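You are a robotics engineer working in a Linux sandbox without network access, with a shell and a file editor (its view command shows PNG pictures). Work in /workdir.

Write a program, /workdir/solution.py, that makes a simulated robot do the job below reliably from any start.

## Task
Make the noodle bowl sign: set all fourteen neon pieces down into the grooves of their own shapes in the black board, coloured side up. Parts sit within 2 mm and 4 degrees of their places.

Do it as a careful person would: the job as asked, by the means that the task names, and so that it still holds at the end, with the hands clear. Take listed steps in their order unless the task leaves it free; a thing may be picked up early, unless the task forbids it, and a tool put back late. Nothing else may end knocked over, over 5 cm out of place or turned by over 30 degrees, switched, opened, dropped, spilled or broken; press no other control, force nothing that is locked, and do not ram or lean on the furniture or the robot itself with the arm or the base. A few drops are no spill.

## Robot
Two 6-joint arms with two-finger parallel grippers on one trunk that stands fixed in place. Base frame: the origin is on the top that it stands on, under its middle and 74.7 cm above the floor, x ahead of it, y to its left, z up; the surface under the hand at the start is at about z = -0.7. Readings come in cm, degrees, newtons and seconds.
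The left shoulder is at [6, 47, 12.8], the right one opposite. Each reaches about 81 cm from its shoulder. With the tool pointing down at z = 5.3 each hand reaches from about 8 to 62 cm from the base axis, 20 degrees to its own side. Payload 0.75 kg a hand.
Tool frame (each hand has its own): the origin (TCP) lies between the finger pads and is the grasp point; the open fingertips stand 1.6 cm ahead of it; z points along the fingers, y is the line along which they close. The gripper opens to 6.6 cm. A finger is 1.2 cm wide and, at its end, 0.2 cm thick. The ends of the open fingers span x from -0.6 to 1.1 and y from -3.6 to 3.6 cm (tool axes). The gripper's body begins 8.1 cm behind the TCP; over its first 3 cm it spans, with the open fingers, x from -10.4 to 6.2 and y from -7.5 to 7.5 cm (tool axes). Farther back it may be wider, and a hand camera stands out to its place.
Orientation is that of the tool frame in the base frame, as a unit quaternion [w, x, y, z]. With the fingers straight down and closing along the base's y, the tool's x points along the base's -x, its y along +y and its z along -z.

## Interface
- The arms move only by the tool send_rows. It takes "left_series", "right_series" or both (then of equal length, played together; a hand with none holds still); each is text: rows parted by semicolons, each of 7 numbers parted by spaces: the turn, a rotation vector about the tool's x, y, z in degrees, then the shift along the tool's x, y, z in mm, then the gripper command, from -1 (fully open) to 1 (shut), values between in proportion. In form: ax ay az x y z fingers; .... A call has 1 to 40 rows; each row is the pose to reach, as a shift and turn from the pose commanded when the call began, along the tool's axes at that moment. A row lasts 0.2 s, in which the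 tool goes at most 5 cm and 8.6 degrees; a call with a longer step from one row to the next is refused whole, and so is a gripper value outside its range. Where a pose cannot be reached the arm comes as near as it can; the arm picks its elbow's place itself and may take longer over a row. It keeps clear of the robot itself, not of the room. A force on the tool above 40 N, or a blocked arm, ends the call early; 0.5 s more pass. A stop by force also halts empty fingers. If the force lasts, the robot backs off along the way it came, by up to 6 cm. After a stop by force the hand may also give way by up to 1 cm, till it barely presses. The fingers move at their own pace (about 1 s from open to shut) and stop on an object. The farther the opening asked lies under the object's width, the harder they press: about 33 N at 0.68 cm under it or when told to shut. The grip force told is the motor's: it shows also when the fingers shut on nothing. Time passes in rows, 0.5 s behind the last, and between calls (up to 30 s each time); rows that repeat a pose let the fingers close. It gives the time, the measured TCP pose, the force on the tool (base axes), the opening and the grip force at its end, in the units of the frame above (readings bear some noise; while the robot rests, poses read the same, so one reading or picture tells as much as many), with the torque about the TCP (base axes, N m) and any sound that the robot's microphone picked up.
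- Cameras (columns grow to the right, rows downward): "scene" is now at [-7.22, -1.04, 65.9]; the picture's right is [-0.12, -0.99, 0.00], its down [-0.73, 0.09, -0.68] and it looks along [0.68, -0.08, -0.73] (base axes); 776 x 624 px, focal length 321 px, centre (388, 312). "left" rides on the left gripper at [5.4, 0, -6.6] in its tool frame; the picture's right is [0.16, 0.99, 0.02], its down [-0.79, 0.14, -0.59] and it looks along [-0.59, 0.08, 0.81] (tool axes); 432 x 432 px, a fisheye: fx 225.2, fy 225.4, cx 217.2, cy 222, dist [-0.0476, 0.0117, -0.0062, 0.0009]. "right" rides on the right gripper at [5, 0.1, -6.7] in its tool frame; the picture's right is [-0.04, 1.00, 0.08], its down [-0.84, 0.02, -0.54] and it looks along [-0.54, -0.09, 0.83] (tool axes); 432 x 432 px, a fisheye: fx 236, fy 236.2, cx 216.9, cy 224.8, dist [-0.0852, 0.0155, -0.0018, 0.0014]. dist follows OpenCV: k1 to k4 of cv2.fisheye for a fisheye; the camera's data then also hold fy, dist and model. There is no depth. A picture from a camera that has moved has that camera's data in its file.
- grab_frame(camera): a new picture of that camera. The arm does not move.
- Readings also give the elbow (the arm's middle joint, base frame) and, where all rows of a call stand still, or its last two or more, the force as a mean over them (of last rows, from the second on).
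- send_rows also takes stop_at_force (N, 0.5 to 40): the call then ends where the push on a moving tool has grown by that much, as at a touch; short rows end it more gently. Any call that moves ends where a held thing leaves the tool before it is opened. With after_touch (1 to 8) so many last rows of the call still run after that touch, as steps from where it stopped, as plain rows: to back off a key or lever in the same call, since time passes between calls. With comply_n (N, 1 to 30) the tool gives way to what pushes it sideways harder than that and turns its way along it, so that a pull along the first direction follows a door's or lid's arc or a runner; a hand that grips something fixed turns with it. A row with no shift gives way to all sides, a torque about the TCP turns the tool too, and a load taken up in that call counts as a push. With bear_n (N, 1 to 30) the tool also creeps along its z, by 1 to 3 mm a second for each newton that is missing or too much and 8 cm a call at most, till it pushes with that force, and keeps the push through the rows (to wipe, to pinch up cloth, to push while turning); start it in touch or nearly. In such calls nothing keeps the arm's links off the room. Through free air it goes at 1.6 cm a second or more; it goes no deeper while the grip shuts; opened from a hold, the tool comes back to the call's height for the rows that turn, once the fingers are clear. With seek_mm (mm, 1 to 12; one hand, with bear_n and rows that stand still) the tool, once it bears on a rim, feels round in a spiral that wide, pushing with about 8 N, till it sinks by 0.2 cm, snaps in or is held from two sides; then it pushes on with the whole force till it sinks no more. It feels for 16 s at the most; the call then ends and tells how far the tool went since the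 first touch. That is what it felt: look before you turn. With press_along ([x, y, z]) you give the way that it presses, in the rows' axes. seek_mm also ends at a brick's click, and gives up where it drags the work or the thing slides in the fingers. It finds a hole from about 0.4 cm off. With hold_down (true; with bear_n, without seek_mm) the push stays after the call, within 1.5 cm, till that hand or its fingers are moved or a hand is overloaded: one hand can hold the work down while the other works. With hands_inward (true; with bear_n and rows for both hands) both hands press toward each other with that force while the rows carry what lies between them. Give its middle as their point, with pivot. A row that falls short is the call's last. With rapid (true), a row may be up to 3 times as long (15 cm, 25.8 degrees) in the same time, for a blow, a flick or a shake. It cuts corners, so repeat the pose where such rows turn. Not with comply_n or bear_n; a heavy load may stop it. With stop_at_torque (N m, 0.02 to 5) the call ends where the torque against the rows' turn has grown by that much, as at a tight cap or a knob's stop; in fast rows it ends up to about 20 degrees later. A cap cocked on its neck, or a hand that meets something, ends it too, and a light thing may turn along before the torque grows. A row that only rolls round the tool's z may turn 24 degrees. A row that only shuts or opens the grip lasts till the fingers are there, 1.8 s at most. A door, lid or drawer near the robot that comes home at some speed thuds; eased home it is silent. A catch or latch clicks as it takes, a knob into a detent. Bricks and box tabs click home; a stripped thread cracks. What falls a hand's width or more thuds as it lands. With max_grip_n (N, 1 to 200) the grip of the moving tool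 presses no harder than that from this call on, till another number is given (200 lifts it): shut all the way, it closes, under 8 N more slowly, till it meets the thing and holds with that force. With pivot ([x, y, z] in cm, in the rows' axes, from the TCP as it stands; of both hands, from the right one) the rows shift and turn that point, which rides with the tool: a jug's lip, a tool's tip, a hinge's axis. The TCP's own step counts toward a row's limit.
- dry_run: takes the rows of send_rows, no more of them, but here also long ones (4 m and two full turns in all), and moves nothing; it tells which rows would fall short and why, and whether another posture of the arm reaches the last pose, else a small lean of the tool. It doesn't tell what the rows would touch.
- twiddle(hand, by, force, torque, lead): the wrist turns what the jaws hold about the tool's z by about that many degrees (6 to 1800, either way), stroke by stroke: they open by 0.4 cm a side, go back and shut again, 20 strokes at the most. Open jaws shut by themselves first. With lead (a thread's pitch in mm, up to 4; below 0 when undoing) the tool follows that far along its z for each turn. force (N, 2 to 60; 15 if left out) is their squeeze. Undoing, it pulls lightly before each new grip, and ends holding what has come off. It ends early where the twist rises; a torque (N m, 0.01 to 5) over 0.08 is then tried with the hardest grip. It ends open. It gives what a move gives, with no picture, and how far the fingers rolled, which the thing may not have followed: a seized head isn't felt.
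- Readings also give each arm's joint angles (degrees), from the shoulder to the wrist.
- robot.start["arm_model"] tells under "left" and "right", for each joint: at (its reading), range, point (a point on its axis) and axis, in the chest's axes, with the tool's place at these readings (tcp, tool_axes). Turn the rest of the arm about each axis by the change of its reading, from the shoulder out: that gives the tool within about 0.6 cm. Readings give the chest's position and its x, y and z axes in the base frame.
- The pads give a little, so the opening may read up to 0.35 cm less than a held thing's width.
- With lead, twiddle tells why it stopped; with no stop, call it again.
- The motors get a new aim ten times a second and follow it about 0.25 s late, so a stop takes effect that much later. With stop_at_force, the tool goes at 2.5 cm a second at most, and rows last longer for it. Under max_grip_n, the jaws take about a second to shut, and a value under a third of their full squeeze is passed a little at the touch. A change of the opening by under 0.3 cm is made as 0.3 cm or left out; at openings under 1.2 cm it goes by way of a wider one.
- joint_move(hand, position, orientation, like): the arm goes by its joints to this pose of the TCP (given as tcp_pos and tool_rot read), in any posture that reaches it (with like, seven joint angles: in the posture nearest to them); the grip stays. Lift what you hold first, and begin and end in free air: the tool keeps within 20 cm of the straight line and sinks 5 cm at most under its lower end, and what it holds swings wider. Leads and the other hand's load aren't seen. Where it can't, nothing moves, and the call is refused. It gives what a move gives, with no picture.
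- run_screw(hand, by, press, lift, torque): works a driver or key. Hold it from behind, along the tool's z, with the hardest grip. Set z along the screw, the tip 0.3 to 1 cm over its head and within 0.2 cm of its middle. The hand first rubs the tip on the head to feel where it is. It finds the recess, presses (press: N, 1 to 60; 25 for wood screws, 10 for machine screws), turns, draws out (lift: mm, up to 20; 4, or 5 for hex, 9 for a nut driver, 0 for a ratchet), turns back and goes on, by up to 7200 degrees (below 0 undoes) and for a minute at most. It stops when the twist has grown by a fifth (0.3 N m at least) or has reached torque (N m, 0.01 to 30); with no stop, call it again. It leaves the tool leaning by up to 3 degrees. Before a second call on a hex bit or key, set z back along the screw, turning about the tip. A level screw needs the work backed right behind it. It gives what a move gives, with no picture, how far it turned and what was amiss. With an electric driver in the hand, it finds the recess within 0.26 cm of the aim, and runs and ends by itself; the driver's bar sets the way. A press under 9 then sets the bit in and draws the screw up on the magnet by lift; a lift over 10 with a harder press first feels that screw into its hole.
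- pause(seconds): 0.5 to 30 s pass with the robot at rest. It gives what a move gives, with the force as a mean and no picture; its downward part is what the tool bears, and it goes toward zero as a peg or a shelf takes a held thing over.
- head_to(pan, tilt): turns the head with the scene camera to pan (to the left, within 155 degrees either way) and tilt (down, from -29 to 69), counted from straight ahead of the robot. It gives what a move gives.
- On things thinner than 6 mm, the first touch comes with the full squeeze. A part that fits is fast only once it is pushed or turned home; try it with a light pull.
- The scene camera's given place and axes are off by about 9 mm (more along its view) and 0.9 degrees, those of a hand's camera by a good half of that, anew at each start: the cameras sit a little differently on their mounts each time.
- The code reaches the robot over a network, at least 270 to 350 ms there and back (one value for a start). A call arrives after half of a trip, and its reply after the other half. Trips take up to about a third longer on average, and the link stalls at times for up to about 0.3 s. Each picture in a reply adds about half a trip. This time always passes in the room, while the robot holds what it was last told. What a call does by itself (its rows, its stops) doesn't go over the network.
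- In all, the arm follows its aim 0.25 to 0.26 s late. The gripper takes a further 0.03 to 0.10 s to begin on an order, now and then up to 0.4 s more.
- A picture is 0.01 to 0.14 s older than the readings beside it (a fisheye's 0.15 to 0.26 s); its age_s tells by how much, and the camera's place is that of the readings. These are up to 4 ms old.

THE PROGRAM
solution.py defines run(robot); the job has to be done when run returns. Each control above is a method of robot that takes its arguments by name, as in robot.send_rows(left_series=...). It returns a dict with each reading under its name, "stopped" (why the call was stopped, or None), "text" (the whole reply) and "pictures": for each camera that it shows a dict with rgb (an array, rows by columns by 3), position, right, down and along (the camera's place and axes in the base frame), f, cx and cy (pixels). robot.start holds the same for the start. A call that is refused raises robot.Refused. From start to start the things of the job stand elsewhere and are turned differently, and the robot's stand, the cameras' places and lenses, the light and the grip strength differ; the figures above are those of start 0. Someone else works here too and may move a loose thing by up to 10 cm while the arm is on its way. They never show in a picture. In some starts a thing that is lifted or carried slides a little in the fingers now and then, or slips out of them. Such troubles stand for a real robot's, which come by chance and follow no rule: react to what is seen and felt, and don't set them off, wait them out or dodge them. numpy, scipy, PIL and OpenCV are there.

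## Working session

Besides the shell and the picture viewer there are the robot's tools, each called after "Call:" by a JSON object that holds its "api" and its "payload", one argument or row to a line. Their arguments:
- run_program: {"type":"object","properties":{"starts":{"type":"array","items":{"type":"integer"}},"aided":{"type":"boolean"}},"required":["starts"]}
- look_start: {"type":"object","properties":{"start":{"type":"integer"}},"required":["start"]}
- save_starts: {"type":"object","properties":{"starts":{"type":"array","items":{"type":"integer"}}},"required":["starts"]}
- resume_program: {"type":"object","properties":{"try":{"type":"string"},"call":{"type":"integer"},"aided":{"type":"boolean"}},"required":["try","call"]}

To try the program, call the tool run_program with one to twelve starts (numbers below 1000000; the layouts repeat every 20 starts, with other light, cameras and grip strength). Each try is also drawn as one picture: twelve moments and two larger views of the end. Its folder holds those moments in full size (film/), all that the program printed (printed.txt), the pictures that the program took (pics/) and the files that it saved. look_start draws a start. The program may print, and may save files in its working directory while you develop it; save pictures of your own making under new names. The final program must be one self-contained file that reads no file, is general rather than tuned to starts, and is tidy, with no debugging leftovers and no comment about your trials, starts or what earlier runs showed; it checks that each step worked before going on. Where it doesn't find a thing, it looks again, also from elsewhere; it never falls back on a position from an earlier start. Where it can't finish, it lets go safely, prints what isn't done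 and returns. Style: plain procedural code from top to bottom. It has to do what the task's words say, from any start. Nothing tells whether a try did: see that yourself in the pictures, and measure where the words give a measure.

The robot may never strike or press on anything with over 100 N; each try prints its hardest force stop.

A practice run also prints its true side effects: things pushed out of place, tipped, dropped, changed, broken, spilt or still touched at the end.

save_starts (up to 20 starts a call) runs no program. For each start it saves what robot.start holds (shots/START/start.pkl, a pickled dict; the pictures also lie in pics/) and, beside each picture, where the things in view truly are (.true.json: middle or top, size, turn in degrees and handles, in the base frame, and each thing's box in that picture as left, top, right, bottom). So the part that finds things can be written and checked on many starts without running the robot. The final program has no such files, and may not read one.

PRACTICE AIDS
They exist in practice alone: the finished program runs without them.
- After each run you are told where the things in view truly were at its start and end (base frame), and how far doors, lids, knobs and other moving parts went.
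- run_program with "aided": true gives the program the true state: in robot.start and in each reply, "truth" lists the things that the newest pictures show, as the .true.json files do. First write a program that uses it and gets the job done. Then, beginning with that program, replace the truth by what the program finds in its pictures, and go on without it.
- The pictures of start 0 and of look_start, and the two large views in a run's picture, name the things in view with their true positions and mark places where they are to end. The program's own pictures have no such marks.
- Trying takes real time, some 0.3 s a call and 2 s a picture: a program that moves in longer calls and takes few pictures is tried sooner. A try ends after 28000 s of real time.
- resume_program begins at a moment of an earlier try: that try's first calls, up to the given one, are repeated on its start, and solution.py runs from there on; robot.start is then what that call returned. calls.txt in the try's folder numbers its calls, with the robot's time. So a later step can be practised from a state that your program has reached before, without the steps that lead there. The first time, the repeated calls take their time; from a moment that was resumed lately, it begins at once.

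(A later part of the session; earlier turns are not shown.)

```bash
cd /workdir && cat src/e_plan.py src/f_look.py
```

```text
# ---------------------------------------------------------------- planning

TIP_HEIGHT = 0.85
# How the hand may tilt along a piece, and how far each finger may stand off from it before it grips.
TILTS = np.array([0, 12, 24, 30, 35, -12, -24, -32]) * DEG
GAPS = (0.3, 0.45, 0.65)
# A fallen piece is pinched across its diagonal, with the hand at this angle to its upright. Leaning as far as
# it can, the hand then sets it down so nearly upright that it tips onto its sole.
DIAGONAL = 68 * DEG
NEARLY_UPRIGHT = 20 * DEG
# In the tool's frame: where the pads pinch, and the lowest corners of the knuckles, the gripper's body and its camera.
PAD = (0.4, 0, 1.1)
BODY_CORNERS = np.array([(0, -4.3, -4.2), (0, 4.3, -4.2), (-10.4, -3, -8.1), (-10.4, 3, -8.1),
                         (0, -7.5, -8.1), (0, 7.5, -8.1), (7.5, 0, -6.6)])


def grips_of(shape):
    """Where a piece can be pinched: (frame between the fingertips with y across the jaws, width)."""
    scale, side, core = shape["scale"], shape["side"], shape["core"]
    if side:
        crests = core[core[:, 2] > core[:, 2].max() - 0.2]
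        lean = spin(0, shape["roll"] * DEG - side * DIAGONAL)
        return [(pose(lean, crest) @ flat(0, 0.45 * side * scale, max(0.6 - crest[2], -0.4)), 2.05 * scale)
                for crest in crests]
    if shape["kind"] == "accent hook":
        return [(flat(*np.multiply((-0.52, -0.23, TIP_HEIGHT), scale), 45 * DEG), 3.3 * scale)]
    places = []
    for line in KINDS[shape["kind"]][2]:
        nodes, along, _, _ = mitre(line)
        places += [(nodes[0] + 0.45 * along[0], along[0]), (nodes[-1] - 0.45 * along[-1], along[-1])]
        places += [(point, way) for a, b, way in zip(nodes, nodes[1:], along) for point in spread(a, b, 0.3, 0.9)]
    return [(flat(*at_height(point, TIP_HEIGHT) * scale, np.arctan2(way[1], way[0])), 2 * HALF_WIDTH * scale)
            for point, way in places]


def finger_room(frame, width, points):
    """For each of GAPS, how far the fingers stay from these points when opened by that gap on either side."""
    local = abs(apply(inv(flat(*frame[:3, 3], yaw_of(frame))), points))
    middles = width / 2 + np.array(GAPS)[:, None] + 0.22
    beside, across = local[:, 0] - 0.75, abs(local[:, 1] - middles) - 0.22
    return np.hypot(np.maximum(beside, 0), np.maximum(across, 0)).min(1, initial=1.0)


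def holds_of(shape):
    """Ways to hold a piece, each with the tool's pose in the piece's frame and a cost."""
    holds = []
    for (frame, width), flip in product(grips_of(shape), (0, np.pi)):
        frame = frame @ flat(0, 0, 0, flip)
        room = finger_room(frame, width, shape["sole"])
        core = apply(inv(frame), shape["core"])
        moment = norm(core.mean(0)[:2]) * len(core) / 100
        if room.max() < 0.2 or moment > 5:
            continue
        hidden = (core[:, 0] < 0.5).mean()
        for tilt in TILTS:
            tool = pointing_down((0, 0, 0), 0, tilt)
            pad, *corners = apply(tool, [PAD, (-0.2, 0, 1.5), (1.0, 0, 1.5)])
            tool[:3, 3] = -pad[0], 0, -min(corner[2] for corner in corners)
            cost = 0.6 * moment + 1.5 * hidden ** 2 + (2 if tilt > 0 else 4) * abs(tilt)
            holds.append({"frame": frame, "width": width, "room": room, "cost": cost, "tool": frame @ tool})
    return holds


def is_feasible(arm, tools, obstacles):
    """Whether the arm reaches these tool poses, with the gripper's body clear of the trays and of the pieces
    that stand on these points."""
    corners = BODY_CORNERS @ np.swapaxes(tools[..., :3, :3], -1, -2) + tools[..., None, :3, 3]
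    nearest = cKDTree(obstacles[:, :2]).query(corners[..., :2], distance_upper_bound=6)[1]
    clear = (corners[..., 2] > np.append(obstacles[:, 2] + PIECE_HEIGHT + 0.3, 0.5)[nearest]).all(-1)
    return clear & (slack_of(joints_for(arm, tools)) > -4 * DEG)


def cost_at(arm, holds, where, obstacles):
    """For each hold of a piece at this pose: what it costs in reach and finger room, and the best gap."""
    carried = raised(flat(*where[:3, 3], yaw_of(where)), 4.5)
    tools, lifted = (frame @ np.array([hold["tool"] for hold in holds]) for frame in (where, carried))
    joints = joints_for(arm, tools)
    slack = np.minimum(slack_of(joints), slack_of(joints_for(arm, lifted, joints[:, 5])))
    near = obstacles[norm(obstacles - where[:3, 3], axis=1) < 15]
    room = np.array([np.minimum(hold["room"], finger_room(where @ hold["frame"], hold["width"], near))
                     for hold in holds[::len(TILTS)]]).repeat(len(TILTS), axis=0)
    cost = 2 * np.maximum(1 - slack / (20 * DEG), 0) ** 2 + 60 * np.maximum(0.55 - room.max(1), 0) ** 2
    return np.where((slack > 0) & is_feasible(arm, tools, obstacles), cost, np.inf), np.array(GAPS)[room.argmax(1)]


def others_of(job, piece):
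    return [other for other in job["pieces"] if other is not piece and other["pose"] is not None]


def soles_of(pieces):
    return np.vstack([np.zeros((0, 3)), *(apply(piece["pose"], piece["shape"]["sole"]) for piece in pieces)])


def seats_for(job, piece):
    """The empty grooves of a piece's shape: (index, pose), once for each way round that it fits."""
    if piece["shape"]["side"]:
        return []
    taken = [other["groove"] for other in others_of(job, piece)]
    return [(index, seat_of(index, job["scale"]) @ flat(0, 0, 0, turn))
            for index, groove in enumerate(GROOVES) if groove[0] == piece["shape"]["kind"] and index not in taken
            for turn in ((0, np.pi) if piece["shape"]["half_turn"] else (0,))]


def plan_move(job, piece, start, goals):
    """The cheapest way for one arm to take a piece from the start to one of the (groove, pose) goals, or None."""
    holds, obstacles, best = piece["shape"]["holds"], soles_of(others_of(job, piece)), None
    for arm in job["arms"]:
        picking, pick_gaps = cost_at(arm, holds, start, obstacles)
        if np.isinf(picking.min()):
            continue
        for groove, goal in goals:
            placing, place_gaps = cost_at(arm, holds, goal, obstacles)
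            costs = picking + placing + [hold["cost"] for hold in holds] + 0.3 * arm["parked"]
            k = costs.argmin()
            if costs[k] < (best["cost"] if best else np.inf):
                best = {"cost": costs[k], "piece": piece, "arm": arm, "hold": holds[k], "groove": groove, "goal": goal,
                        "pick_opening": holds[k]["width"] + 2 * pick_gaps[k],
                        "place_opening": holds[k]["width"] + 2 * place_gaps[k]}
    return best


def lies_on_board(job, piece):
    return piece["groove"] is None and on_board(apply(piece["pose"], piece["shape"]["spine"]), job["scale"]).any()


def resting_places(job, piece, clearance):
    """Poses between the arms at which a piece lies flat on top of the board, clear of the other pieces
    and of the grooves that those on top of the board are waiting for."""
    shape, others, walls = piece["shape"], others_of(job, piece), cKDTree(job["board"]["points"])
    awaited = [dict(other, pose=seat) for other in others if lies_on_board(job, other)
               for _, seat in seats_for(job, other)[:1]]
    taken, places = cKDTree(soles_of(others + awaited)), []
    yaws = np.arange(0, 180 if shape["half_turn"] else 360, 30) * DEG
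    for x, y, yaw in product(range(20, 48, 2), range(-10, 11, 4), yaws):
        where = flat(*apply(job["base"], (x, y, 0))[:2], 0, yaw)
        spine = apply(where, shape["spine"])
        if on_board(spine, job["scale"], 2.0).all() and taken.query(spine)[0].min() > clearance:
            borne = walls.query(spine)[0] > 0.75
            places.append((x / 100 - borne.mean() - 0.2 * borne[[0, -1]].mean(), where))
    return [where for _, where in sorted(places, key=lambda place: place[0])[:16]]


def tray_places(job, piece, clearance):
    """Poses at which a piece lies clear of the others, on ground that the pieces first took up in a tray."""
    taken, places = cKDTree(soles_of(others_of(job, piece))[:, :2]), []
    homes = np.vstack([other["home"] for other in job["pieces"] if "home" in other])
    for arm in job["arms"]:
        ground = homes[(homes @ beside_board(job, arm, 0, 1, 0) > 0) & ~on_board(homes, job["scale"])]
        if len(ground) > 100:
            hull = Delaunay(ground[:, :2])
            for x, y, yaw in product((0, -6, 6), (0, -6, 6), np.arange(0, 360, 30) * DEG):
                where = flat(*np.median(ground, axis=0) + (x, y, 0), yaw)
                spine = apply(where, piece["shape"]["spine"])[:, :2]
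                if (hull.find_simplex(spine) >= 0).all() and taken.query(spine)[0].min() > clearance:
                    places.append(where)
    return places


def plan_righting(job, piece):
    """The move that stands a fallen piece on the edge of its sole, in a tray or on the board."""
    side, height = piece["shape"]["side"], SIDES[piece["shape"]["kind"]][1] * job["scale"]
    upright = pose(spin(0, -piece["shape"]["roll"] * DEG), (0, 0, CORE_HEIGHT * job["scale"])) @ flat(0, 0, -height)
    rolled = swung(upright, (0, -side * height, 0), (side * NEARLY_UPRIGHT, 0, 0))
    places = tray_places(job, piece, 3) + resting_places(job, piece, 3)
    return plan_move(job, piece, piece["pose"], [(None, place @ rolled) for place in places])


def plan_for(job, piece):
    """The next move of a piece: into a groove, or else to where it can be gripped anew or is out of the way.
    None if there is none, or if it has only to wait till its groove is uncovered."""
    if piece["shape"]["side"]:
        return plan_righting(job, piece)
    seats = seats_for(job, piece)
    loose = cKDTree(soles_of([other for other in others_of(job, piece) if other["groove"] is None])[:, :2])
    uncovered = [seat for seat in seats if loose.query(apply(seat[1], piece["shape"]["spine"])[:, :2])[0].min() > 1]
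    plans = [plan_move(job, piece, piece["pose"], uncovered)]
    if not plans[0] and (uncovered or lies_on_board(job, piece)):
        for place in resting_places(job, piece, 2):
            first = plan_move(job, piece, piece["pose"], [(None, place)])
            second = first and plan_move(job, piece, place, seats)
            plans.append(second and dict(first, cost=first["cost"] + second["cost"]))
    return min(filter(None, plans), key=lambda plan: plan["cost"], default=None)


def urgency_of(job, plan):
    """First clear the board; then come pieces that need room on it to rest, and the hook, which lies hemmed in.
    A piece that keeps failing waits for the others."""
    piece, resting = plan["piece"], plan["groove"] is None
    if lies_on_board(job, piece):
        return piece["tries"] // 4, 0, resting * (1 + piece["tries"]), -piece["pose"][2, 3]
    return (piece["tries"] // 4, 1, -resting * piece["shape"]["radius"], piece["shape"]["kind"] != "accent hook",
            plan["arm"]["parked"], plan["cost"])
# ---------------------------------------------------------------- getting to know the work

# Views of the board for calibration: (ahead, toward the arm's own side, height, wrist twist, tilt, roll).
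CALIBRATION_VIEWS = [(-3, 6, 18, 0, 0, 0), (-10, -6, 13, 50, 15, 10), (6, 10, 11, 100, -15, -10),
                     (-9, 12, 15, 150, 25, 0), (2, -4, 9, 140, 10, -12), (-8, 2, 8, 40, 0, 0),
                     (0, 19, 18, -20, -12, 0), (4, -2, 12, -70, -10, 12), (-10, 8, 10, -115, 0, -12),
                     (5, 3, 13, -155, 28, 5)]
# Rounds of views to search for pieces, first beside the board: (ahead, toward the arm's own side, wrist twist).
SEARCH_ROUNDS = [[(-6, 34, 0), (7, 34, 0)], [(0, 32, 80), (6, 8, 0), (-10, 8, 0)],
                 [(0, 46, 60), (18, 24, 0), (-20, 20, -60), (0, 20, -80)]]


def beside_board(job, arm, ahead, aside, height):
    """A point given from the board's middle, as the robot faces."""
    return at_height(job["base"][:3, :3] @ (ahead, -aside * arm["side"], 0), height)


def facing_pose(arm, position, twist, tilt=0.0):
    """A downward tool pose; at a twist of zero its camera looks away from the shoulder."""
    inward = toward_shoulder(arm, position)
    return pointing_down(position, np.arctan2(inward[1], inward[0]) + twist, tilt)


def make_way(job, arm):
    """Park the other arm, or both if none is named."""
    for other in job["arms"]:
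        if other is arm:
            other["parked"] = False
        elif not other["parked"]:
            spot = apply(other["base"], (30, -58 * other["side"], 22))
            other["parked"] = any(travel(other, facing_pose(other, spot, -other["side"] * other["joints"][5]))
                                  for _ in range(3))


def locate_board(job):
    """Find the board with the scene camera; its size is a first guess, from the table's height."""
    for pan, tilt in ((0, 52), (12, 58), (-12, 46)):
        job["robot"].head_to(pan=pan, tilt=tilt)
        view = make_view(job["robot"].grab_frame(camera="scene")["pictures"]["scene"])
        fit = find_board(view)
        if fit:
            job["scale"] = np.clip((view["told"][2, 3] - 0.8) / fit["camera"][2, 3], 0.88, 1.12)
            for holder in (job, *job["arms"]):
                holder["base"] = pose(fit["camera"][:3, :3], fit["camera"][:3, 3] * job["scale"]) @ inv(view["told"])
            return True
    return False


def calibrate(job, arm):
    """Fit this arm's model to views of the board from all sides."""
    make_way(job, arm)
    for ahead, aside, height, twist, tilt, roll in CALIBRATION_VIEWS:
        spot = beside_board(job, arm, ahead, aside, height)
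        travel(arm, facing_pose(arm, spot, twist * DEG, tilt * DEG) @ pose(spin(0, roll * DEG)))
        view, board = hand_view(arm), build_board(job["scale"])
        fit = find_hand_camera(view, board)
        note("cal", fit and (fit["hits"], round(fit["share"], 2)))  #dev
        if fit:
            if arm["white"] is None:
                arm["white"] = groove_colour(dict(view, pose=fit["camera"]), board)
            note_sighting(arm, view, fit, job["scale"])
            job["scale"] = solve_models(job["arms"], job["scale"], 0.02)
    return len(arm["sightings"]) > 5

# ---------------------------------------------------------------- keeping track of the board and the pieces


def blank_out(view, pieces, margin=2):
    return without(view, [(piece["shape"]["blocks"], piece["pose"]) for piece in pieces], margin)


def fit_sign(job, views, doubt=0.25):
    """The fit of the sign as far as it is built: the board's rim, its empty grooves and its seated pieces."""
    known = others_of(job, None)
    boards = [(blank_out(view, known, 7), visible_board_edges(job["board"], view["pose"][:3, 3])) for view in views]
    seated = [(blank_out(view, others_of(job, piece)), piece) for view in views for piece in known
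              if piece["groove"] is not None and is_below([view], piece, 1.6)]

    def measure(where, reach):
        parts = [measure_board(view, edges, where, reach) for view, edges in boards]
        for view, piece in seated:
            points, gain, offsets = measure_piece(view, piece["shape"], where @ piece["pose"], reach)
            parts.append((apply(piece["pose"], points[::2]), gain[::2] @ piece["pose"][:3, :3].T, offsets[::2]))
        return parts

    return fit_pose(np.eye(4), measure, (doubt, doubt, 0.1, 0.2 * DEG, 0.2 * DEG, 4 * doubt * DEG),
                    (12, 10, 8, 6, 5, 4), at_height(views[0]["pose"][:3, 3], 0))


def shift_frame(job, slide):
    """The board has slid: give all that does not lie on it in its new frame."""
    back = inv(flat(*slide[:2, 3], 0, yaw_of(slide)))
    for holder in (job, *job["arms"]):
        holder["base"] = back @ holder["base"]
    for piece in others_of(job, None):
        if not on_board(piece["pose"][:3, 3], job["scale"]):
            piece["pose"] = back @ piece["pose"]


def track_board(job, views):
    """The board lies loose, so follow it in every view of it. False if it is plainly not where it was."""
    fit = fit_sign(job, views)
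    note("track", fit["hits"], round(fit["share"], 2), fit["moved"] * [10, 10, 10, 57, 57, 57])  #dev
    if fit["hits"] > 80 and fit["share"] > 0.6:
        shift_frame(job, fit["pose"])
        for view in views:
            view["pose"] = inv(fit["pose"]) @ view["pose"]
    job["astray"] = fit["count"] > 80 and fit["share"] < 0.5
    return not job["astray"]


def recover_board(job):
    """Find the board anew from high above, after it has been moved."""
    for arm in sorted(job["arms"], key=lambda arm: arm["parked"]):
        make_way(job, arm)
        travel(arm, facing_pose(arm, beside_board(job, arm, -4, 6, 22), 0))
        view = hand_view(arm)
        for _, where, _ in match_board(view, np.array([-40, -40]), (40, 40), np.arange(-30, 31, 3) * DEG,
                                       [job["scale"]], empty=False)[:3]:
            fit = fit_sign(job, [dict(view, pose=inv(where) @ view["pose"])], 1.0)
            if fit["hits"] > 200 and fit["share"] > 0.75:
                shift_frame(job, where @ fit["pose"])
                return


def is_below(views, piece, slant):
    """Whether one of the cameras looks down on a piece, at most this far aside for each cm of its height."""
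    return any(norm((piece["pose"] - view["pose"])[:2, 3]) < slant * view["pose"][2, 3] for view in views)


def seat_under(job, piece, where):
    """(groove, seat) if a piece at this pose lies all the way down in a groove, else (None, None)."""
    ridge = at_height(piece["shape"]["spine"], 1.4 * job["scale"])
    for groove, seat in seats_for(job, piece):
        off = apply(where, ridge) - apply(seat, ridge)
        if norm(off, axis=1).max() < 2: note("  off", piece["shape"]["kind"], groove, 10 * np.array([norm(off[:, :2], axis=1).max(), off[:, 2].min(), off[:, 2].max()]), round(lean_of(where) / DEG))  #dev
        if norm(off[:, :2], axis=1).max() < 0.3 and off[:, 2].max() < 0.4:
            return groove, seat
    return None, None


def record_piece(job, piece, fit):
    """Note how a piece was seen to lie; a slight lean is put down to the measuring."""
    piece["shape"], where = fit["shape"], fit["pose"]
    groove, seat = seat_under(job, piece, where)
    if lean_of(where) < 6 * DEG and np.ptp(apply(where, piece["shape"]["spine"])[:, 2]) < 0.3:
        where = flat(*apply(where, (0, 0, 1.4)) - (0, 0, 1.4), yaw_of(where))
    piece.update(pose=where if groove is None else seat, groove=groove, checked=True, doubted=False)
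    piece.setdefault("home", soles_of([piece]))


def find_piece(job, piece, views):
    """The best fit of a piece anywhere in a pair of views, even across known pieces, or None.

    An empty groove is not taken for a white piece, nor the end of a half hidden rim bar for the foot bar."""
    shapes, clear = piece["shapes"], [blank_out(view, others_of(job, piece)) for view in views]
    white, short = shapes[0]["colour"] == "white", shapes[0]["kind"] == "foot bar"
    searched = without(clear[0], [(job["board"]["blocks"], np.eye(4))], 1) if white else clear[0]
    for shape in shapes[:1 if shapes[0]["straight"] else 2]:
        sure = []
        for fit in filter(None, (confirm_any(clear, shapes, shape, where) for where in match_piece(searched, shape))):
            whole = np.mean([judge(view, fit["shape"], fit["pose"]) for view in views], axis=0).min() > 0.75
            if whole and fit["share"] > 0.7 and (fit["ending"] > 0 or not short):
                sure.append(fit)
        if sure:
            return max(sure, key=lambda fit: fit["merit"] * fit["seen"])
    return None


def update_piece(job, piece, views, aimed):
    """Measure a piece anew if it should show in this pair of views; search them for it if it is not there.

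    Views that were not aimed at it can only bear out what is known, or cast doubt on it."""
    shape, where, fit = piece["shape"], piece["pose"], None
    if where is not None:
        if min(judge(view, shape, where)[0] for view in views) < 0.6 or not is_below(views, piece, 0.9):
            return
        clear = [blank_out(view, others_of(job, piece)) for view in views]
        fit = confirm_any(clear, piece["shapes"], shape, where)
        there = max(judge(view, shape, where)[1] for view in clear) > 0.75 and ending_of(clear, shape, where) >= 0
        keep("piece", clear, piece, fit or LAST[0])  #dev
        if aimed: note("aimed")  #dev
        if not fit: note("UNCONFIRMED", shape["kind"], piece["groove"], aimed, there, np.array([LAST[0][k] for k in ("seen", "filled", "ending")]), round(LAST[0]["share"], 2), round(LAST[0]["pose"][2, 3], 1))  #dev
        if not aimed and (there or piece["groove"] is not None):
            piece["doubted"] |= not fit or seat_under(job, piece, fit["pose"])[0] != piece["groove"]
            piece["checked"] |= not piece["doubted"]
            return
    old = fit  #dev
    fit = fit or find_piece(job, piece, views)
    if fit and not old: note("found", shape["kind"], fit["shape"]["side"], round(fit["share"], 2), fit["pose"][:3, 3], round(lean_of(fit["pose"]) / DEG)); keep("found", views, piece, fit)  #dev
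    if fit:
        record_piece(job, piece, fit)
    elif not aimed:
        piece.update(pose=None, groove=None)


def view_pair(arm, tool):
    """This tool pose swung to either side about the spot below it, and leaning as far as the arm's reach needs."""
    spot = at_height(tool[:3, 3], 0)
    pair = np.array([swung(tool, spot, way * 14 * DEG * unit(at_height(tool[:3, 0], 0))) for way in (-1, 1)])
    axis = np.cross((0, 0, 1), toward_shoulder(arm, spot))
    pairs = np.array([swung(pair, spot, lean * DEG * axis) for lean in sorted(range(-30, 41, 2), key=abs)])
    return pairs[np.minimum(slack_of(joints_for(arm, pairs) * (1, 1, 1, 1, 1, 0)).min(1), 0).argmax()]


def look(job, arm, tool, wanted=None):
    """Take a picture from either side of this tool pose and bring all that they show up to date."""
    make_way(job, arm)
    views = []
    for side in view_pair(arm, tool):
        if not travel(arm, side):
            return
        views.append(hand_view(arm))
    if on_board(tool[:3, 3], job["scale"]) and not track_board(job, views):
        return
    keep("look", views, None, None)  #dev
    for piece in sorted(job["pieces"], key=lambda piece: piece is not wanted):
        update_piece(job, piece, views, piece is wanted)


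def pose_over(arm, piece, height):
    """A downward tool pose over the middle of a piece, turned along its length."""
    spot = at_height(apply(piece["pose"], piece["shape"]["spine"].mean(0)), height)
    inward = toward_shoulder(arm, spot)
    twist = yaw_of(piece["pose"]) + piece["shape"]["span"].argmax() * np.pi / 2 - np.arctan2(inward[1], inward[0])
    return facing_pose(arm, spot, (twist + np.pi / 2) % np.pi - np.pi / 2, 10 * DEG)


def examine(job, piece, arm, tool):
    """Look at a piece from above, first with the tool turned like this one, then from higher up.
    Tells whether it was seen; if not, it counts as missing."""
    radius = piece["shape"]["radius"]
    near = pointing_down(pose_over(arm, piece, 6 + radius)[:3, 3], np.arctan2(tool[0, 1], -tool[1, 1]),
                         np.arctan2(tool[2, 0], -tool[2, 2]))
    piece["checked"] = False
    for spot in (near, pose_over(arm, piece, 15 + radius / 2)):
        look(job, arm, spot, piece)
        if piece["checked"]:
            return True
    note("LOST", piece["shape"]["kind"])  #dev
    piece.update(pose=None, groove=None)
    return False


def search(job):
    """Look over the trays, the board and around them, till no piece is missing."""
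    for spots in SEARCH_ROUNDS:
        for arm in sorted(job["arms"], key=lambda arm: arm["parked"]):
            for ahead, aside, twist in spots:
                if len(others_of(job, None)) == len(GROOVES):
                    return
                look(job, arm, facing_pose(arm, beside_board(job, arm, ahead, aside, 20), twist * DEG, 8 * DEG))
```

```bash
cd /workdir && cat src/g_job.py; cat devtail.py; cat t_any.py
```

```text
# ---------------------------------------------------------------- picking and placing

CARRY_HEIGHT = 2.8
EMPTY = 0.4
MOST_TRIES = 10
MOST_SEARCHES = 5


def is_held(plan):
    return abs(plan["arm"]["width"] + 0.1 - plan["hold"]["width"]) < 0.4


def backed_off(tool, distance):
    """A tool pose drawn up as steeply as the faces of its fingers allow."""
    return pose(position=distance * unit((0, 0, 1) - tool[2, 1] * tool[:3, 1])) @ tool


def release(arm, opening):
    """Ease off to a light push, part the fingers a little and draw them up."""
    follow(arm, [tool_of(arm)] * 2, pushes=3)
    set_fingers(arm, opening)
    fly(arm, between(tool_of(arm), backed_off(tool_of(arm), 2.5), 0.6))


def grip(job, plan):
    """Close the fingers on a piece, after a last look at it. Tells whether they hold it."""
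    piece, arm, tool = plan["piece"], plan["arm"], plan["hold"]["tool"]
    make_way(job, arm)
    if not travel(arm, backed_off(piece["pose"] @ tool, 2.6)):
        return False
    view = blank_out(hand_view(arm), others_of(job, piece))
    fit = confirm_piece([view], piece["shape"], piece["pose"])
    seen, filled = judge(view, piece["shape"], piece["pose"])
    note("close", bool(fit), LAST[0]["hits"], round(LAST[0]["share"], 2), round(seen, 2), round(filled, 2), LAST[0]["moved"] * [10, 10, 10, 57, 57, 57])  #dev
    keep("close", [view], piece, LAST[0])  #dev
    if fit:
        piece["pose"] = fit["pose"]
    elif seen > 0.3 and filled < 0.5 and piece["tries"] % 2:
        return False
    target = piece["pose"] @ tool
    above, fallen = backed_off(target, 1.4), piece["shape"]["side"] != 0
    if not (set_fingers(arm, plan["pick_opening"]) and go_straight(arm, above, 0.4) and settle(arm, above, 3)
            and go_straight(arm, target, 0.4) and settle(arm, target, 3, 0.6 if fallen else 0.35)):
        note("NOT DOWN", six(inv(target) @ tool_of(arm)))  #dev
        return False
    if fallen:
        go_straight(arm, backed_off(target, -0.45), 0.15)
    set_fingers(arm, 0.0)
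    note("shut", arm["width"], six(inv(target) @ tool_of(arm)))  #dev
    plan["held"] = pose(position=(inv(tool_of(arm)) @ target)[:3, 3] * [1, 0, 1]) @ inv(plan["hold"]["tool"])
    if not is_held(plan):
        release(arm, plan["pick_opening"])
        return False
    return True


def carry(plan, goal):
    """Lift the held piece, level it and take it to above the goal, turning it the way that the wrist allows."""
    arm, held = plan["arm"], plan["held"]
    start, goal = tool_of(arm) @ held, flat(*goal[:2, 3], CARRY_HEIGHT, yaw_of(goal))
    clear = raised(start, np.clip(CARRY_HEIGHT - start[2, 3], 0, 1.5))
    level = flat(*start[:2, 3], CARRY_HEIGHT, yaw_of(start))
    first, last = arm["joints"], joints_for(arm, goal @ inv(held))
    rough = arm["side"] * (last[0] - last[5] - first[0] + first[5])
    turn = nearest_turn(yaw_of(goal) - yaw_of(start), rough)
    count = 2 + int(1.3 * max(norm((goal - level)[:3, 3]) / 2.5, abs(turn) / (6 * DEG)))
    shares = np.linspace(0, 1, count + 1)
    shares -= 0.3 * np.sin(2 * np.pi * shares) / (2 * np.pi)
    path = [*between(start, clear, 0.6), *between(clear, level, 0.8), level,
            *(flat(*(level + share * (goal - level))[:3, 3], yaw_of(start) + share * turn) for share in shares), goal]
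    return fly(arm, path @ inv(held)) and is_held(plan)


def check_aim(job, plan):
    """See how the piece sits in the fingers and where the board lies below it."""
    piece, arm = plan["piece"], plan["arm"]
    view = hand_view(arm)
    piece["pose"] = tool_of(arm) @ plan["held"]
    fit = fit_piece([view], piece["shape"], piece["pose"], (0.35, 0.15, 0.15, 3 * DEG, 5 * DEG, 2.5 * DEG),
                    (20, 16, 12, 8, 6, 4, 3, 2, 2), apply(inv(plan["held"]), PAD))
    note("held", fit["hits"], round(fit["share"], 2), fit["moved"] * [10, 10, 10, 57, 57, 57], fit["doubt"] * [10, 10, 10, 57, 57, 57])  #dev
    keep("held", [view], piece, fit)  #dev
    if fit["share"] > 0.6:
        piece["pose"], plan["held"] = fit["pose"], inv(tool_of(arm)) @ fit["pose"]
    return track_board(job, [view])


def rub(plan, middle, radii, push):
    """Move the held piece round a pose in a spiral, swivelling it and bearing down on it.

    Returns how far it has sunk below the board's top, or None if the move was cut short."""
    arm, steps = plan["arm"], np.arange(17)
    swivel = 0.7 / max(5, plan["piece"]["shape"]["radius"])
    path = [middle @ flat(radius * np.cos(k), radius * np.sin(k), 0, swivel * radius * np.sin(1.7 * k))
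            for k, radius in zip(steps, np.interp(steps, (0, 2, 13, 16), (0, *radii, 0)))]
    if follow(arm, path @ inv(plan["held"]), pushes=np.interp(steps, (0, 3), (0, push))) and is_held(plan):
        note("WIGGLE" if push < 4 else "press", six(inv(raised(plan["goal"], -plan["goal"][2, 3])) @ tool_of(arm) @ plan["held"]))  #dev
        return -(tool_of(arm) @ plan["held"])[2, 3]
    return None


def work_in(plan, top):
    """Feel for the groove in widening circles, and ease the piece down to its floor."""
    for radii in ((0.04, 0.17), (0.16, 0.3), (0.26, 0.42)):
        depth = rub(plan, raised(top, -0.15), radii, 3)
        if depth is not None and depth > 0.13:
            here = tool_of(plan["arm"]) @ plan["held"]
            depth = rub(plan, flat(*here[:2, 3], -GROOVE_DEPTH, yaw_of(top)), (0.1, 0.08), 4)
        if depth is None or depth > 0.37:
            return


def put(job, plan):
    """Bring the held piece to its goal and lower it there. Tells whether it has come down on the board."""
    arm, top = plan["arm"], raised(plan["goal"], -plan["goal"][2, 3])
    if not (carry(plan, top) and check_aim(job, plan)
            and is_feasible(arm, plan["goal"] @ inv(plan["held"]), soles_of(others_of(job, plan["piece"])))
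            and go_straight(arm, raised(top, 0.7) @ inv(plan["held"]), 0.5) and is_held(plan)):
        return False
    check_aim(job, plan)
    settle(arm, raised(top, 0.25) @ inv(plan["held"]), 2)
    if not is_held(plan):
        return False
    if plan["groove"] is None:
        return follow(arm, [raised(top, height) @ inv(plan["held"]) for height in (0.1, 0, -0.15, -0.15)])
    work_in(plan, top)
    return True


def stand_up(plan):
    """Set the held piece on the edge of its sole and slide the fingers from under it, so that it tips upright.
    The grip is eased first, or the pads would flick it over as they spring back."""
    arm, tool = plan["arm"], plan["goal"] @ inv(plan["held"])
    slide = pose(position=-0.8 * unit(at_height(tool[:3, 1] * tool[2, 1], 0)))
    return (carry(plan, plan["goal"]) and fly(arm, between(tool_of(arm), raised(tool, CARRY_HEIGHT), 1))
            and is_held(plan) and go_straight(arm, raised(tool, -0.2), 0.3) and set_fingers(arm, 0.0, squeeze=2)
            and follow(arm, [tool_of(arm)] * 2) and set_fingers(arm, arm["width"] + 0.6, squeeze=2)
            and go_straight(arm, slide @ tool_of(arm), 0.25))


def put_back(job, plan, origin):
    """Return the held piece to where it came from, or failing that lower it where it is."""
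    arm = plan["arm"]
    if carry(plan, origin):
        go_straight(arm, origin @ plan["hold"]["tool"], 0.4)
    elif arm["width"] > EMPTY:
        here = (tool_of(arm) @ plan["held"])[:3, 3]
        go_straight(arm, raised(tool_of(arm), level_at(here, job["scale"]) + 0.5 - here[2]), 0.4)


def move_piece(job, plan):
    """Carry out a plan and look at what came of it. A piece that cannot be put at its goal goes back."""
    piece, shape, arm = plan["piece"], plan["piece"]["shape"], plan["arm"]
    note("=====", piece["shape"]["kind"], arm["hand"], "FALLEN" * abs(shape["side"]), plan["groove"], round(plan["cost"], 1), "tilt", round(np.arcsin(plan["hold"]["tool"][2, 0]) / DEG), round(np.arcsin(plan["hold"]["tool"][2, 1]) / DEG), "lean", round(lean_of(piece["pose"]) / DEG), piece["pose"][:3, 3])  #dev
    for other in job["pieces"]:
        other["checked"] = False
    for hold in shape["holds"]:
        hold["cost"] += 0.4 * (norm(hold["frame"] - plan["hold"]["frame"]) < 1)
    if not grip(job, plan):
        note("GRIP FAILED")  #dev
        return
    origin, opening = piece["pose"], 0 if shape["side"] else plan["place_opening"]
    if not (stand_up(plan) if shape["side"] else put(job, plan)) and arm["width"] > EMPTY:
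        note("PUT FAILED, back")  #dev
        opening = plan["pick_opening"]
        put_back(job, plan, origin)
    left = tool_of(arm) @ plan["held"]
    if shape["side"]: note("stood", arm["width"], six(inv(plan["goal"]) @ left))  #dev
    if arm["width"] > EMPTY:
        release(arm, max(opening, arm["width"] + 0.6))
    else:
        print(f"The {shape['kind']} slipped out of the fingers.")
        left[2, 3] = level_at(left[:3, 3], job["scale"])
    piece["pose"] = flat(*left[:3, 3], yaw_of(left))
    examine(job, piece, arm, tool_of(arm))
    if piece["groove"] != plan["groove"]: note("NOT SEATED")  #dev
    if shape["side"]: note("NOT RIGHTED" if piece["shape"]["side"] else "RIGHTED")  #dev

# ---------------------------------------------------------------- the job


def make_pieces(scale):
    """The pieces, the longest first; "shape" is the one of their "shapes" in which they were last seen."""
    pieces = []
    for kind, *_ in GROOVES:
        shapes = [build_shape(kind, scale)]
        rolls = (90, WEDGED) if shapes[0]["straight"] else (90,) if shapes[0]["half_turn"] else (90, -90)
        shapes += [build_shape(kind, scale, roll) for roll in rolls if kind in SIDES]
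        for shape in shapes:
            shape["holds"] = holds_of(shape)
        pieces.append({"shapes": shapes, "shape": shapes[0], "pose": None, "groove": None, "checked": False,
                       "doubted": False, "tries": 0})
    return sorted(pieces, key=lambda piece: -len(piece["shape"]["spine"]))


def build_sign(job):
    """Seat piece after piece, till all have been seen in their grooves since anything was last touched."""
    searches, missing_before = 0, 0
    for _ in range(100):
        if job.pop("astray", False):
            note("FAIL astray")  #dev
            recover_board(job)
        known = others_of(job, None)
        missing = len(GROOVES) - len(known)
        missing_before = min(missing_before, missing)
        plans = [plan_for(job, piece) for piece in known if piece["groove"] is None and piece["tries"] < MOST_TRIES]
        plan = min(filter(None, plans), key=lambda plan: urgency_of(job, plan), default=None)
        unchecked = [piece for piece in known if not piece["checked"]]
        if searches < MOST_SEARCHES and missing > (missing_before if plan or unchecked else 0):
            note("SEARCH", missing)  #dev
            search(job)
            searches, missing_before = searches + 1, len(GROOVES) - len(others_of(job, None))
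        elif plan:
            piece = plan["piece"]
            piece["tries"] += 1
            if examine(job, piece, plan["arm"], piece["pose"] @ plan["hold"]["tool"]) and piece["groove"] is None:
                plan = plan_for(job, piece)
                if plan:
                    move_piece(job, plan)
        elif unchecked:
            piece = max(unchecked, key=lambda piece: piece["pose"][0, 3])
            spot = piece["pose"][:3, 3]
            arm = min(job["arms"], key=lambda arm: norm(apply(arm["base"], shoulder_of(arm["side"])) - spot))
            note("check", piece["shape"]["kind"])  #dev
            examine(job, piece, arm, pose_over(arm, piece, 0))
        else:
            return


def run(robot):
    job = {"robot": robot, "arms": [make_arm(robot, hand) for hand in ("left", "right")], "pieces": []}
    for arm in job["arms"]:
        restate_command(arm)
    make_way(job, None)
    if locate_board(job) and all(calibrate(job, arm) for arm in job["arms"]):
        job.update(board=build_board(job["scale"]), pieces=make_pieces(job["scale"]))
        watch(job)  #dev
        build_sign(job)
    else:
        print("The board could not be found and measured.")
    make_way(job, None)
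    filled = [piece["groove"] for piece in job["pieces"]]
    empty = [groove[0] for index, groove in enumerate(GROOVES) if index not in filled]
    print("Not done, not seated: " + ", ".join(empty) if empty else "All fourteen pieces are seated.")


# ======== development wrapper
import pickle as _pk, time as _tm, traceback as _tb
np.set_printoptions(linewidth=200, suppress=True, precision=1, floatmode='fixed')
_LOG = open('notes.txt', 'w'); _KEEP = []; _CALLS = []; _JOB = []
def six(T): return to_six(T) * [10, 10, 10, 1 / DEG, 1 / DEG, 1 / DEG]
def note(*a): print(len(_CALLS), *a, file=_LOG, flush=True)
def watch(job):
    _JOB.append(job); note('scale', job['scale'])
    for a in job['arms']: note(a['hand'], a['model'] / np.where(MODEL_SIGMA < .2, DEG, .1))
LAST = []
def keep(tag, views, piece, fit):
    vs = [dict({k: x for k, x in v.items() if k not in ('rgb', 'grey', 'free', 'maps')}, free=np.packbits(v['free'])) for v in views]
    j = _JOB[0]
    _KEEP.append(dict(tag=tag, call=views[-1].get('call'), views=vs, kind=piece and piece['shape']['kind'], side=piece and (fit or {}).get('shape', piece['shape'])['roll'], sides=[p['shape']['roll'] for p in j['pieces'] if p is not piece], homes=[p.get('home') for p in j['pieces'] if p is not piece], scale=j['scale'], pose=piece and piece['pose'], fit=fit and {k: x for k, x in fit.items() if k != 'shape'}, base=j['base'],
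                      others=[(p['shape']['kind'], p['pose'], p['groove']) for p in j['pieces'] if p is not piece]))
_make_view = make_view
def make_view(p): return dict(_make_view(p), call=len(_CALLS))
class _Robot:
    def __init__(s, r): s._r = r; s.start = r.start; s.Refused = r.Refused
    def __getattr__(s, n):
        def f(**kw):
            try: r = getattr(s._r, n)(**kw)
            except s.Refused as e:
                note('REFUSED', n, e); raise
            d = {k: v for k, v in r.items() if k != 'pictures'}
            for c, p in (r.get('pictures') or {}).items(): d['pic'] = dict(p, rgb=cv2.imencode('.png', p['rgb'])[1])
            _CALLS.append((n, kw, d))
            if r.get('stopped'): note('STOPPED', n, r['stopped'])
            if 'out of reach' in r.get('text', ''): note('STOPPED short', r['text'].split('as the arm can:')[1][:90])
            return r
        return f
_run = run
def run(robot):
    t = _tm.time()
    try:
        _run(_Robot(robot))
        if 'truth' in robot.start: _Robot(robot).grab_frame(camera='scene')
    except Exception: note(_tb.format_exc()); print(_tb.format_exc()[-700:])
    arms = [{k: v for k, v in a.items() if k != 'robot'} for j in _JOB for a in j['arms']]
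    _pk.dump((_CALLS, _KEEP, arms), open('log.pkl', 'wb'))
    print('calls', len(_CALLS), 'real', round(_tm.time() - t))
from show import *
import collections
from multiprocessing import Pool
def one(run):
    C,K,A=loadrun(run);out=[]
    for k in K:
        if k['tag']=='piece' and k['kind'] in('chopstick','rim bar','long bar','foot bar') and k['pose'] is not None:
            c=apply(inv(k['base']),k['pose'][:3,3]);T=[x for x in C[k['call']-1][2]['truth'] if NM.get(x['name'],x['name'][5:])==k['kind']]
            if not T: continue
            t=min(T,key=lambda x:norm(x['centre']-c))
            if norm((t['centre']-c)[:2])>2.5: continue
            vs=[viewof(C,v) for v in k['views']];m=[]
            for r in (0,90,55):
                sh=shape_of(k['kind'],k['scale'],r)
                f=confirm_any(vs,[sh],sh,k['pose']);m.append(round(f['merit'],2) if f else 0)
            out.append((run,k['call'],k['kind'],t.get('tilt',0),m))
    return out
R=collections.Counter()
with Pool(2) as p:
    for o in p.imap(one,[d[5:] for a in sys.argv[1:] for d in sorted(glob.glob(f'runs/{a}*'))]):
        for e in o:
            tr=0 if e[3]<30 else 2 if e[3]<75 else 1;g=int(np.argmax(e[4])) if max(e[4]) else -1;R[tr,g]+=1
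            if g!=tr and g>=0 or g==0 and e[4][0]-max(e[4][1:])<.08: print(*e)
print(R)
```

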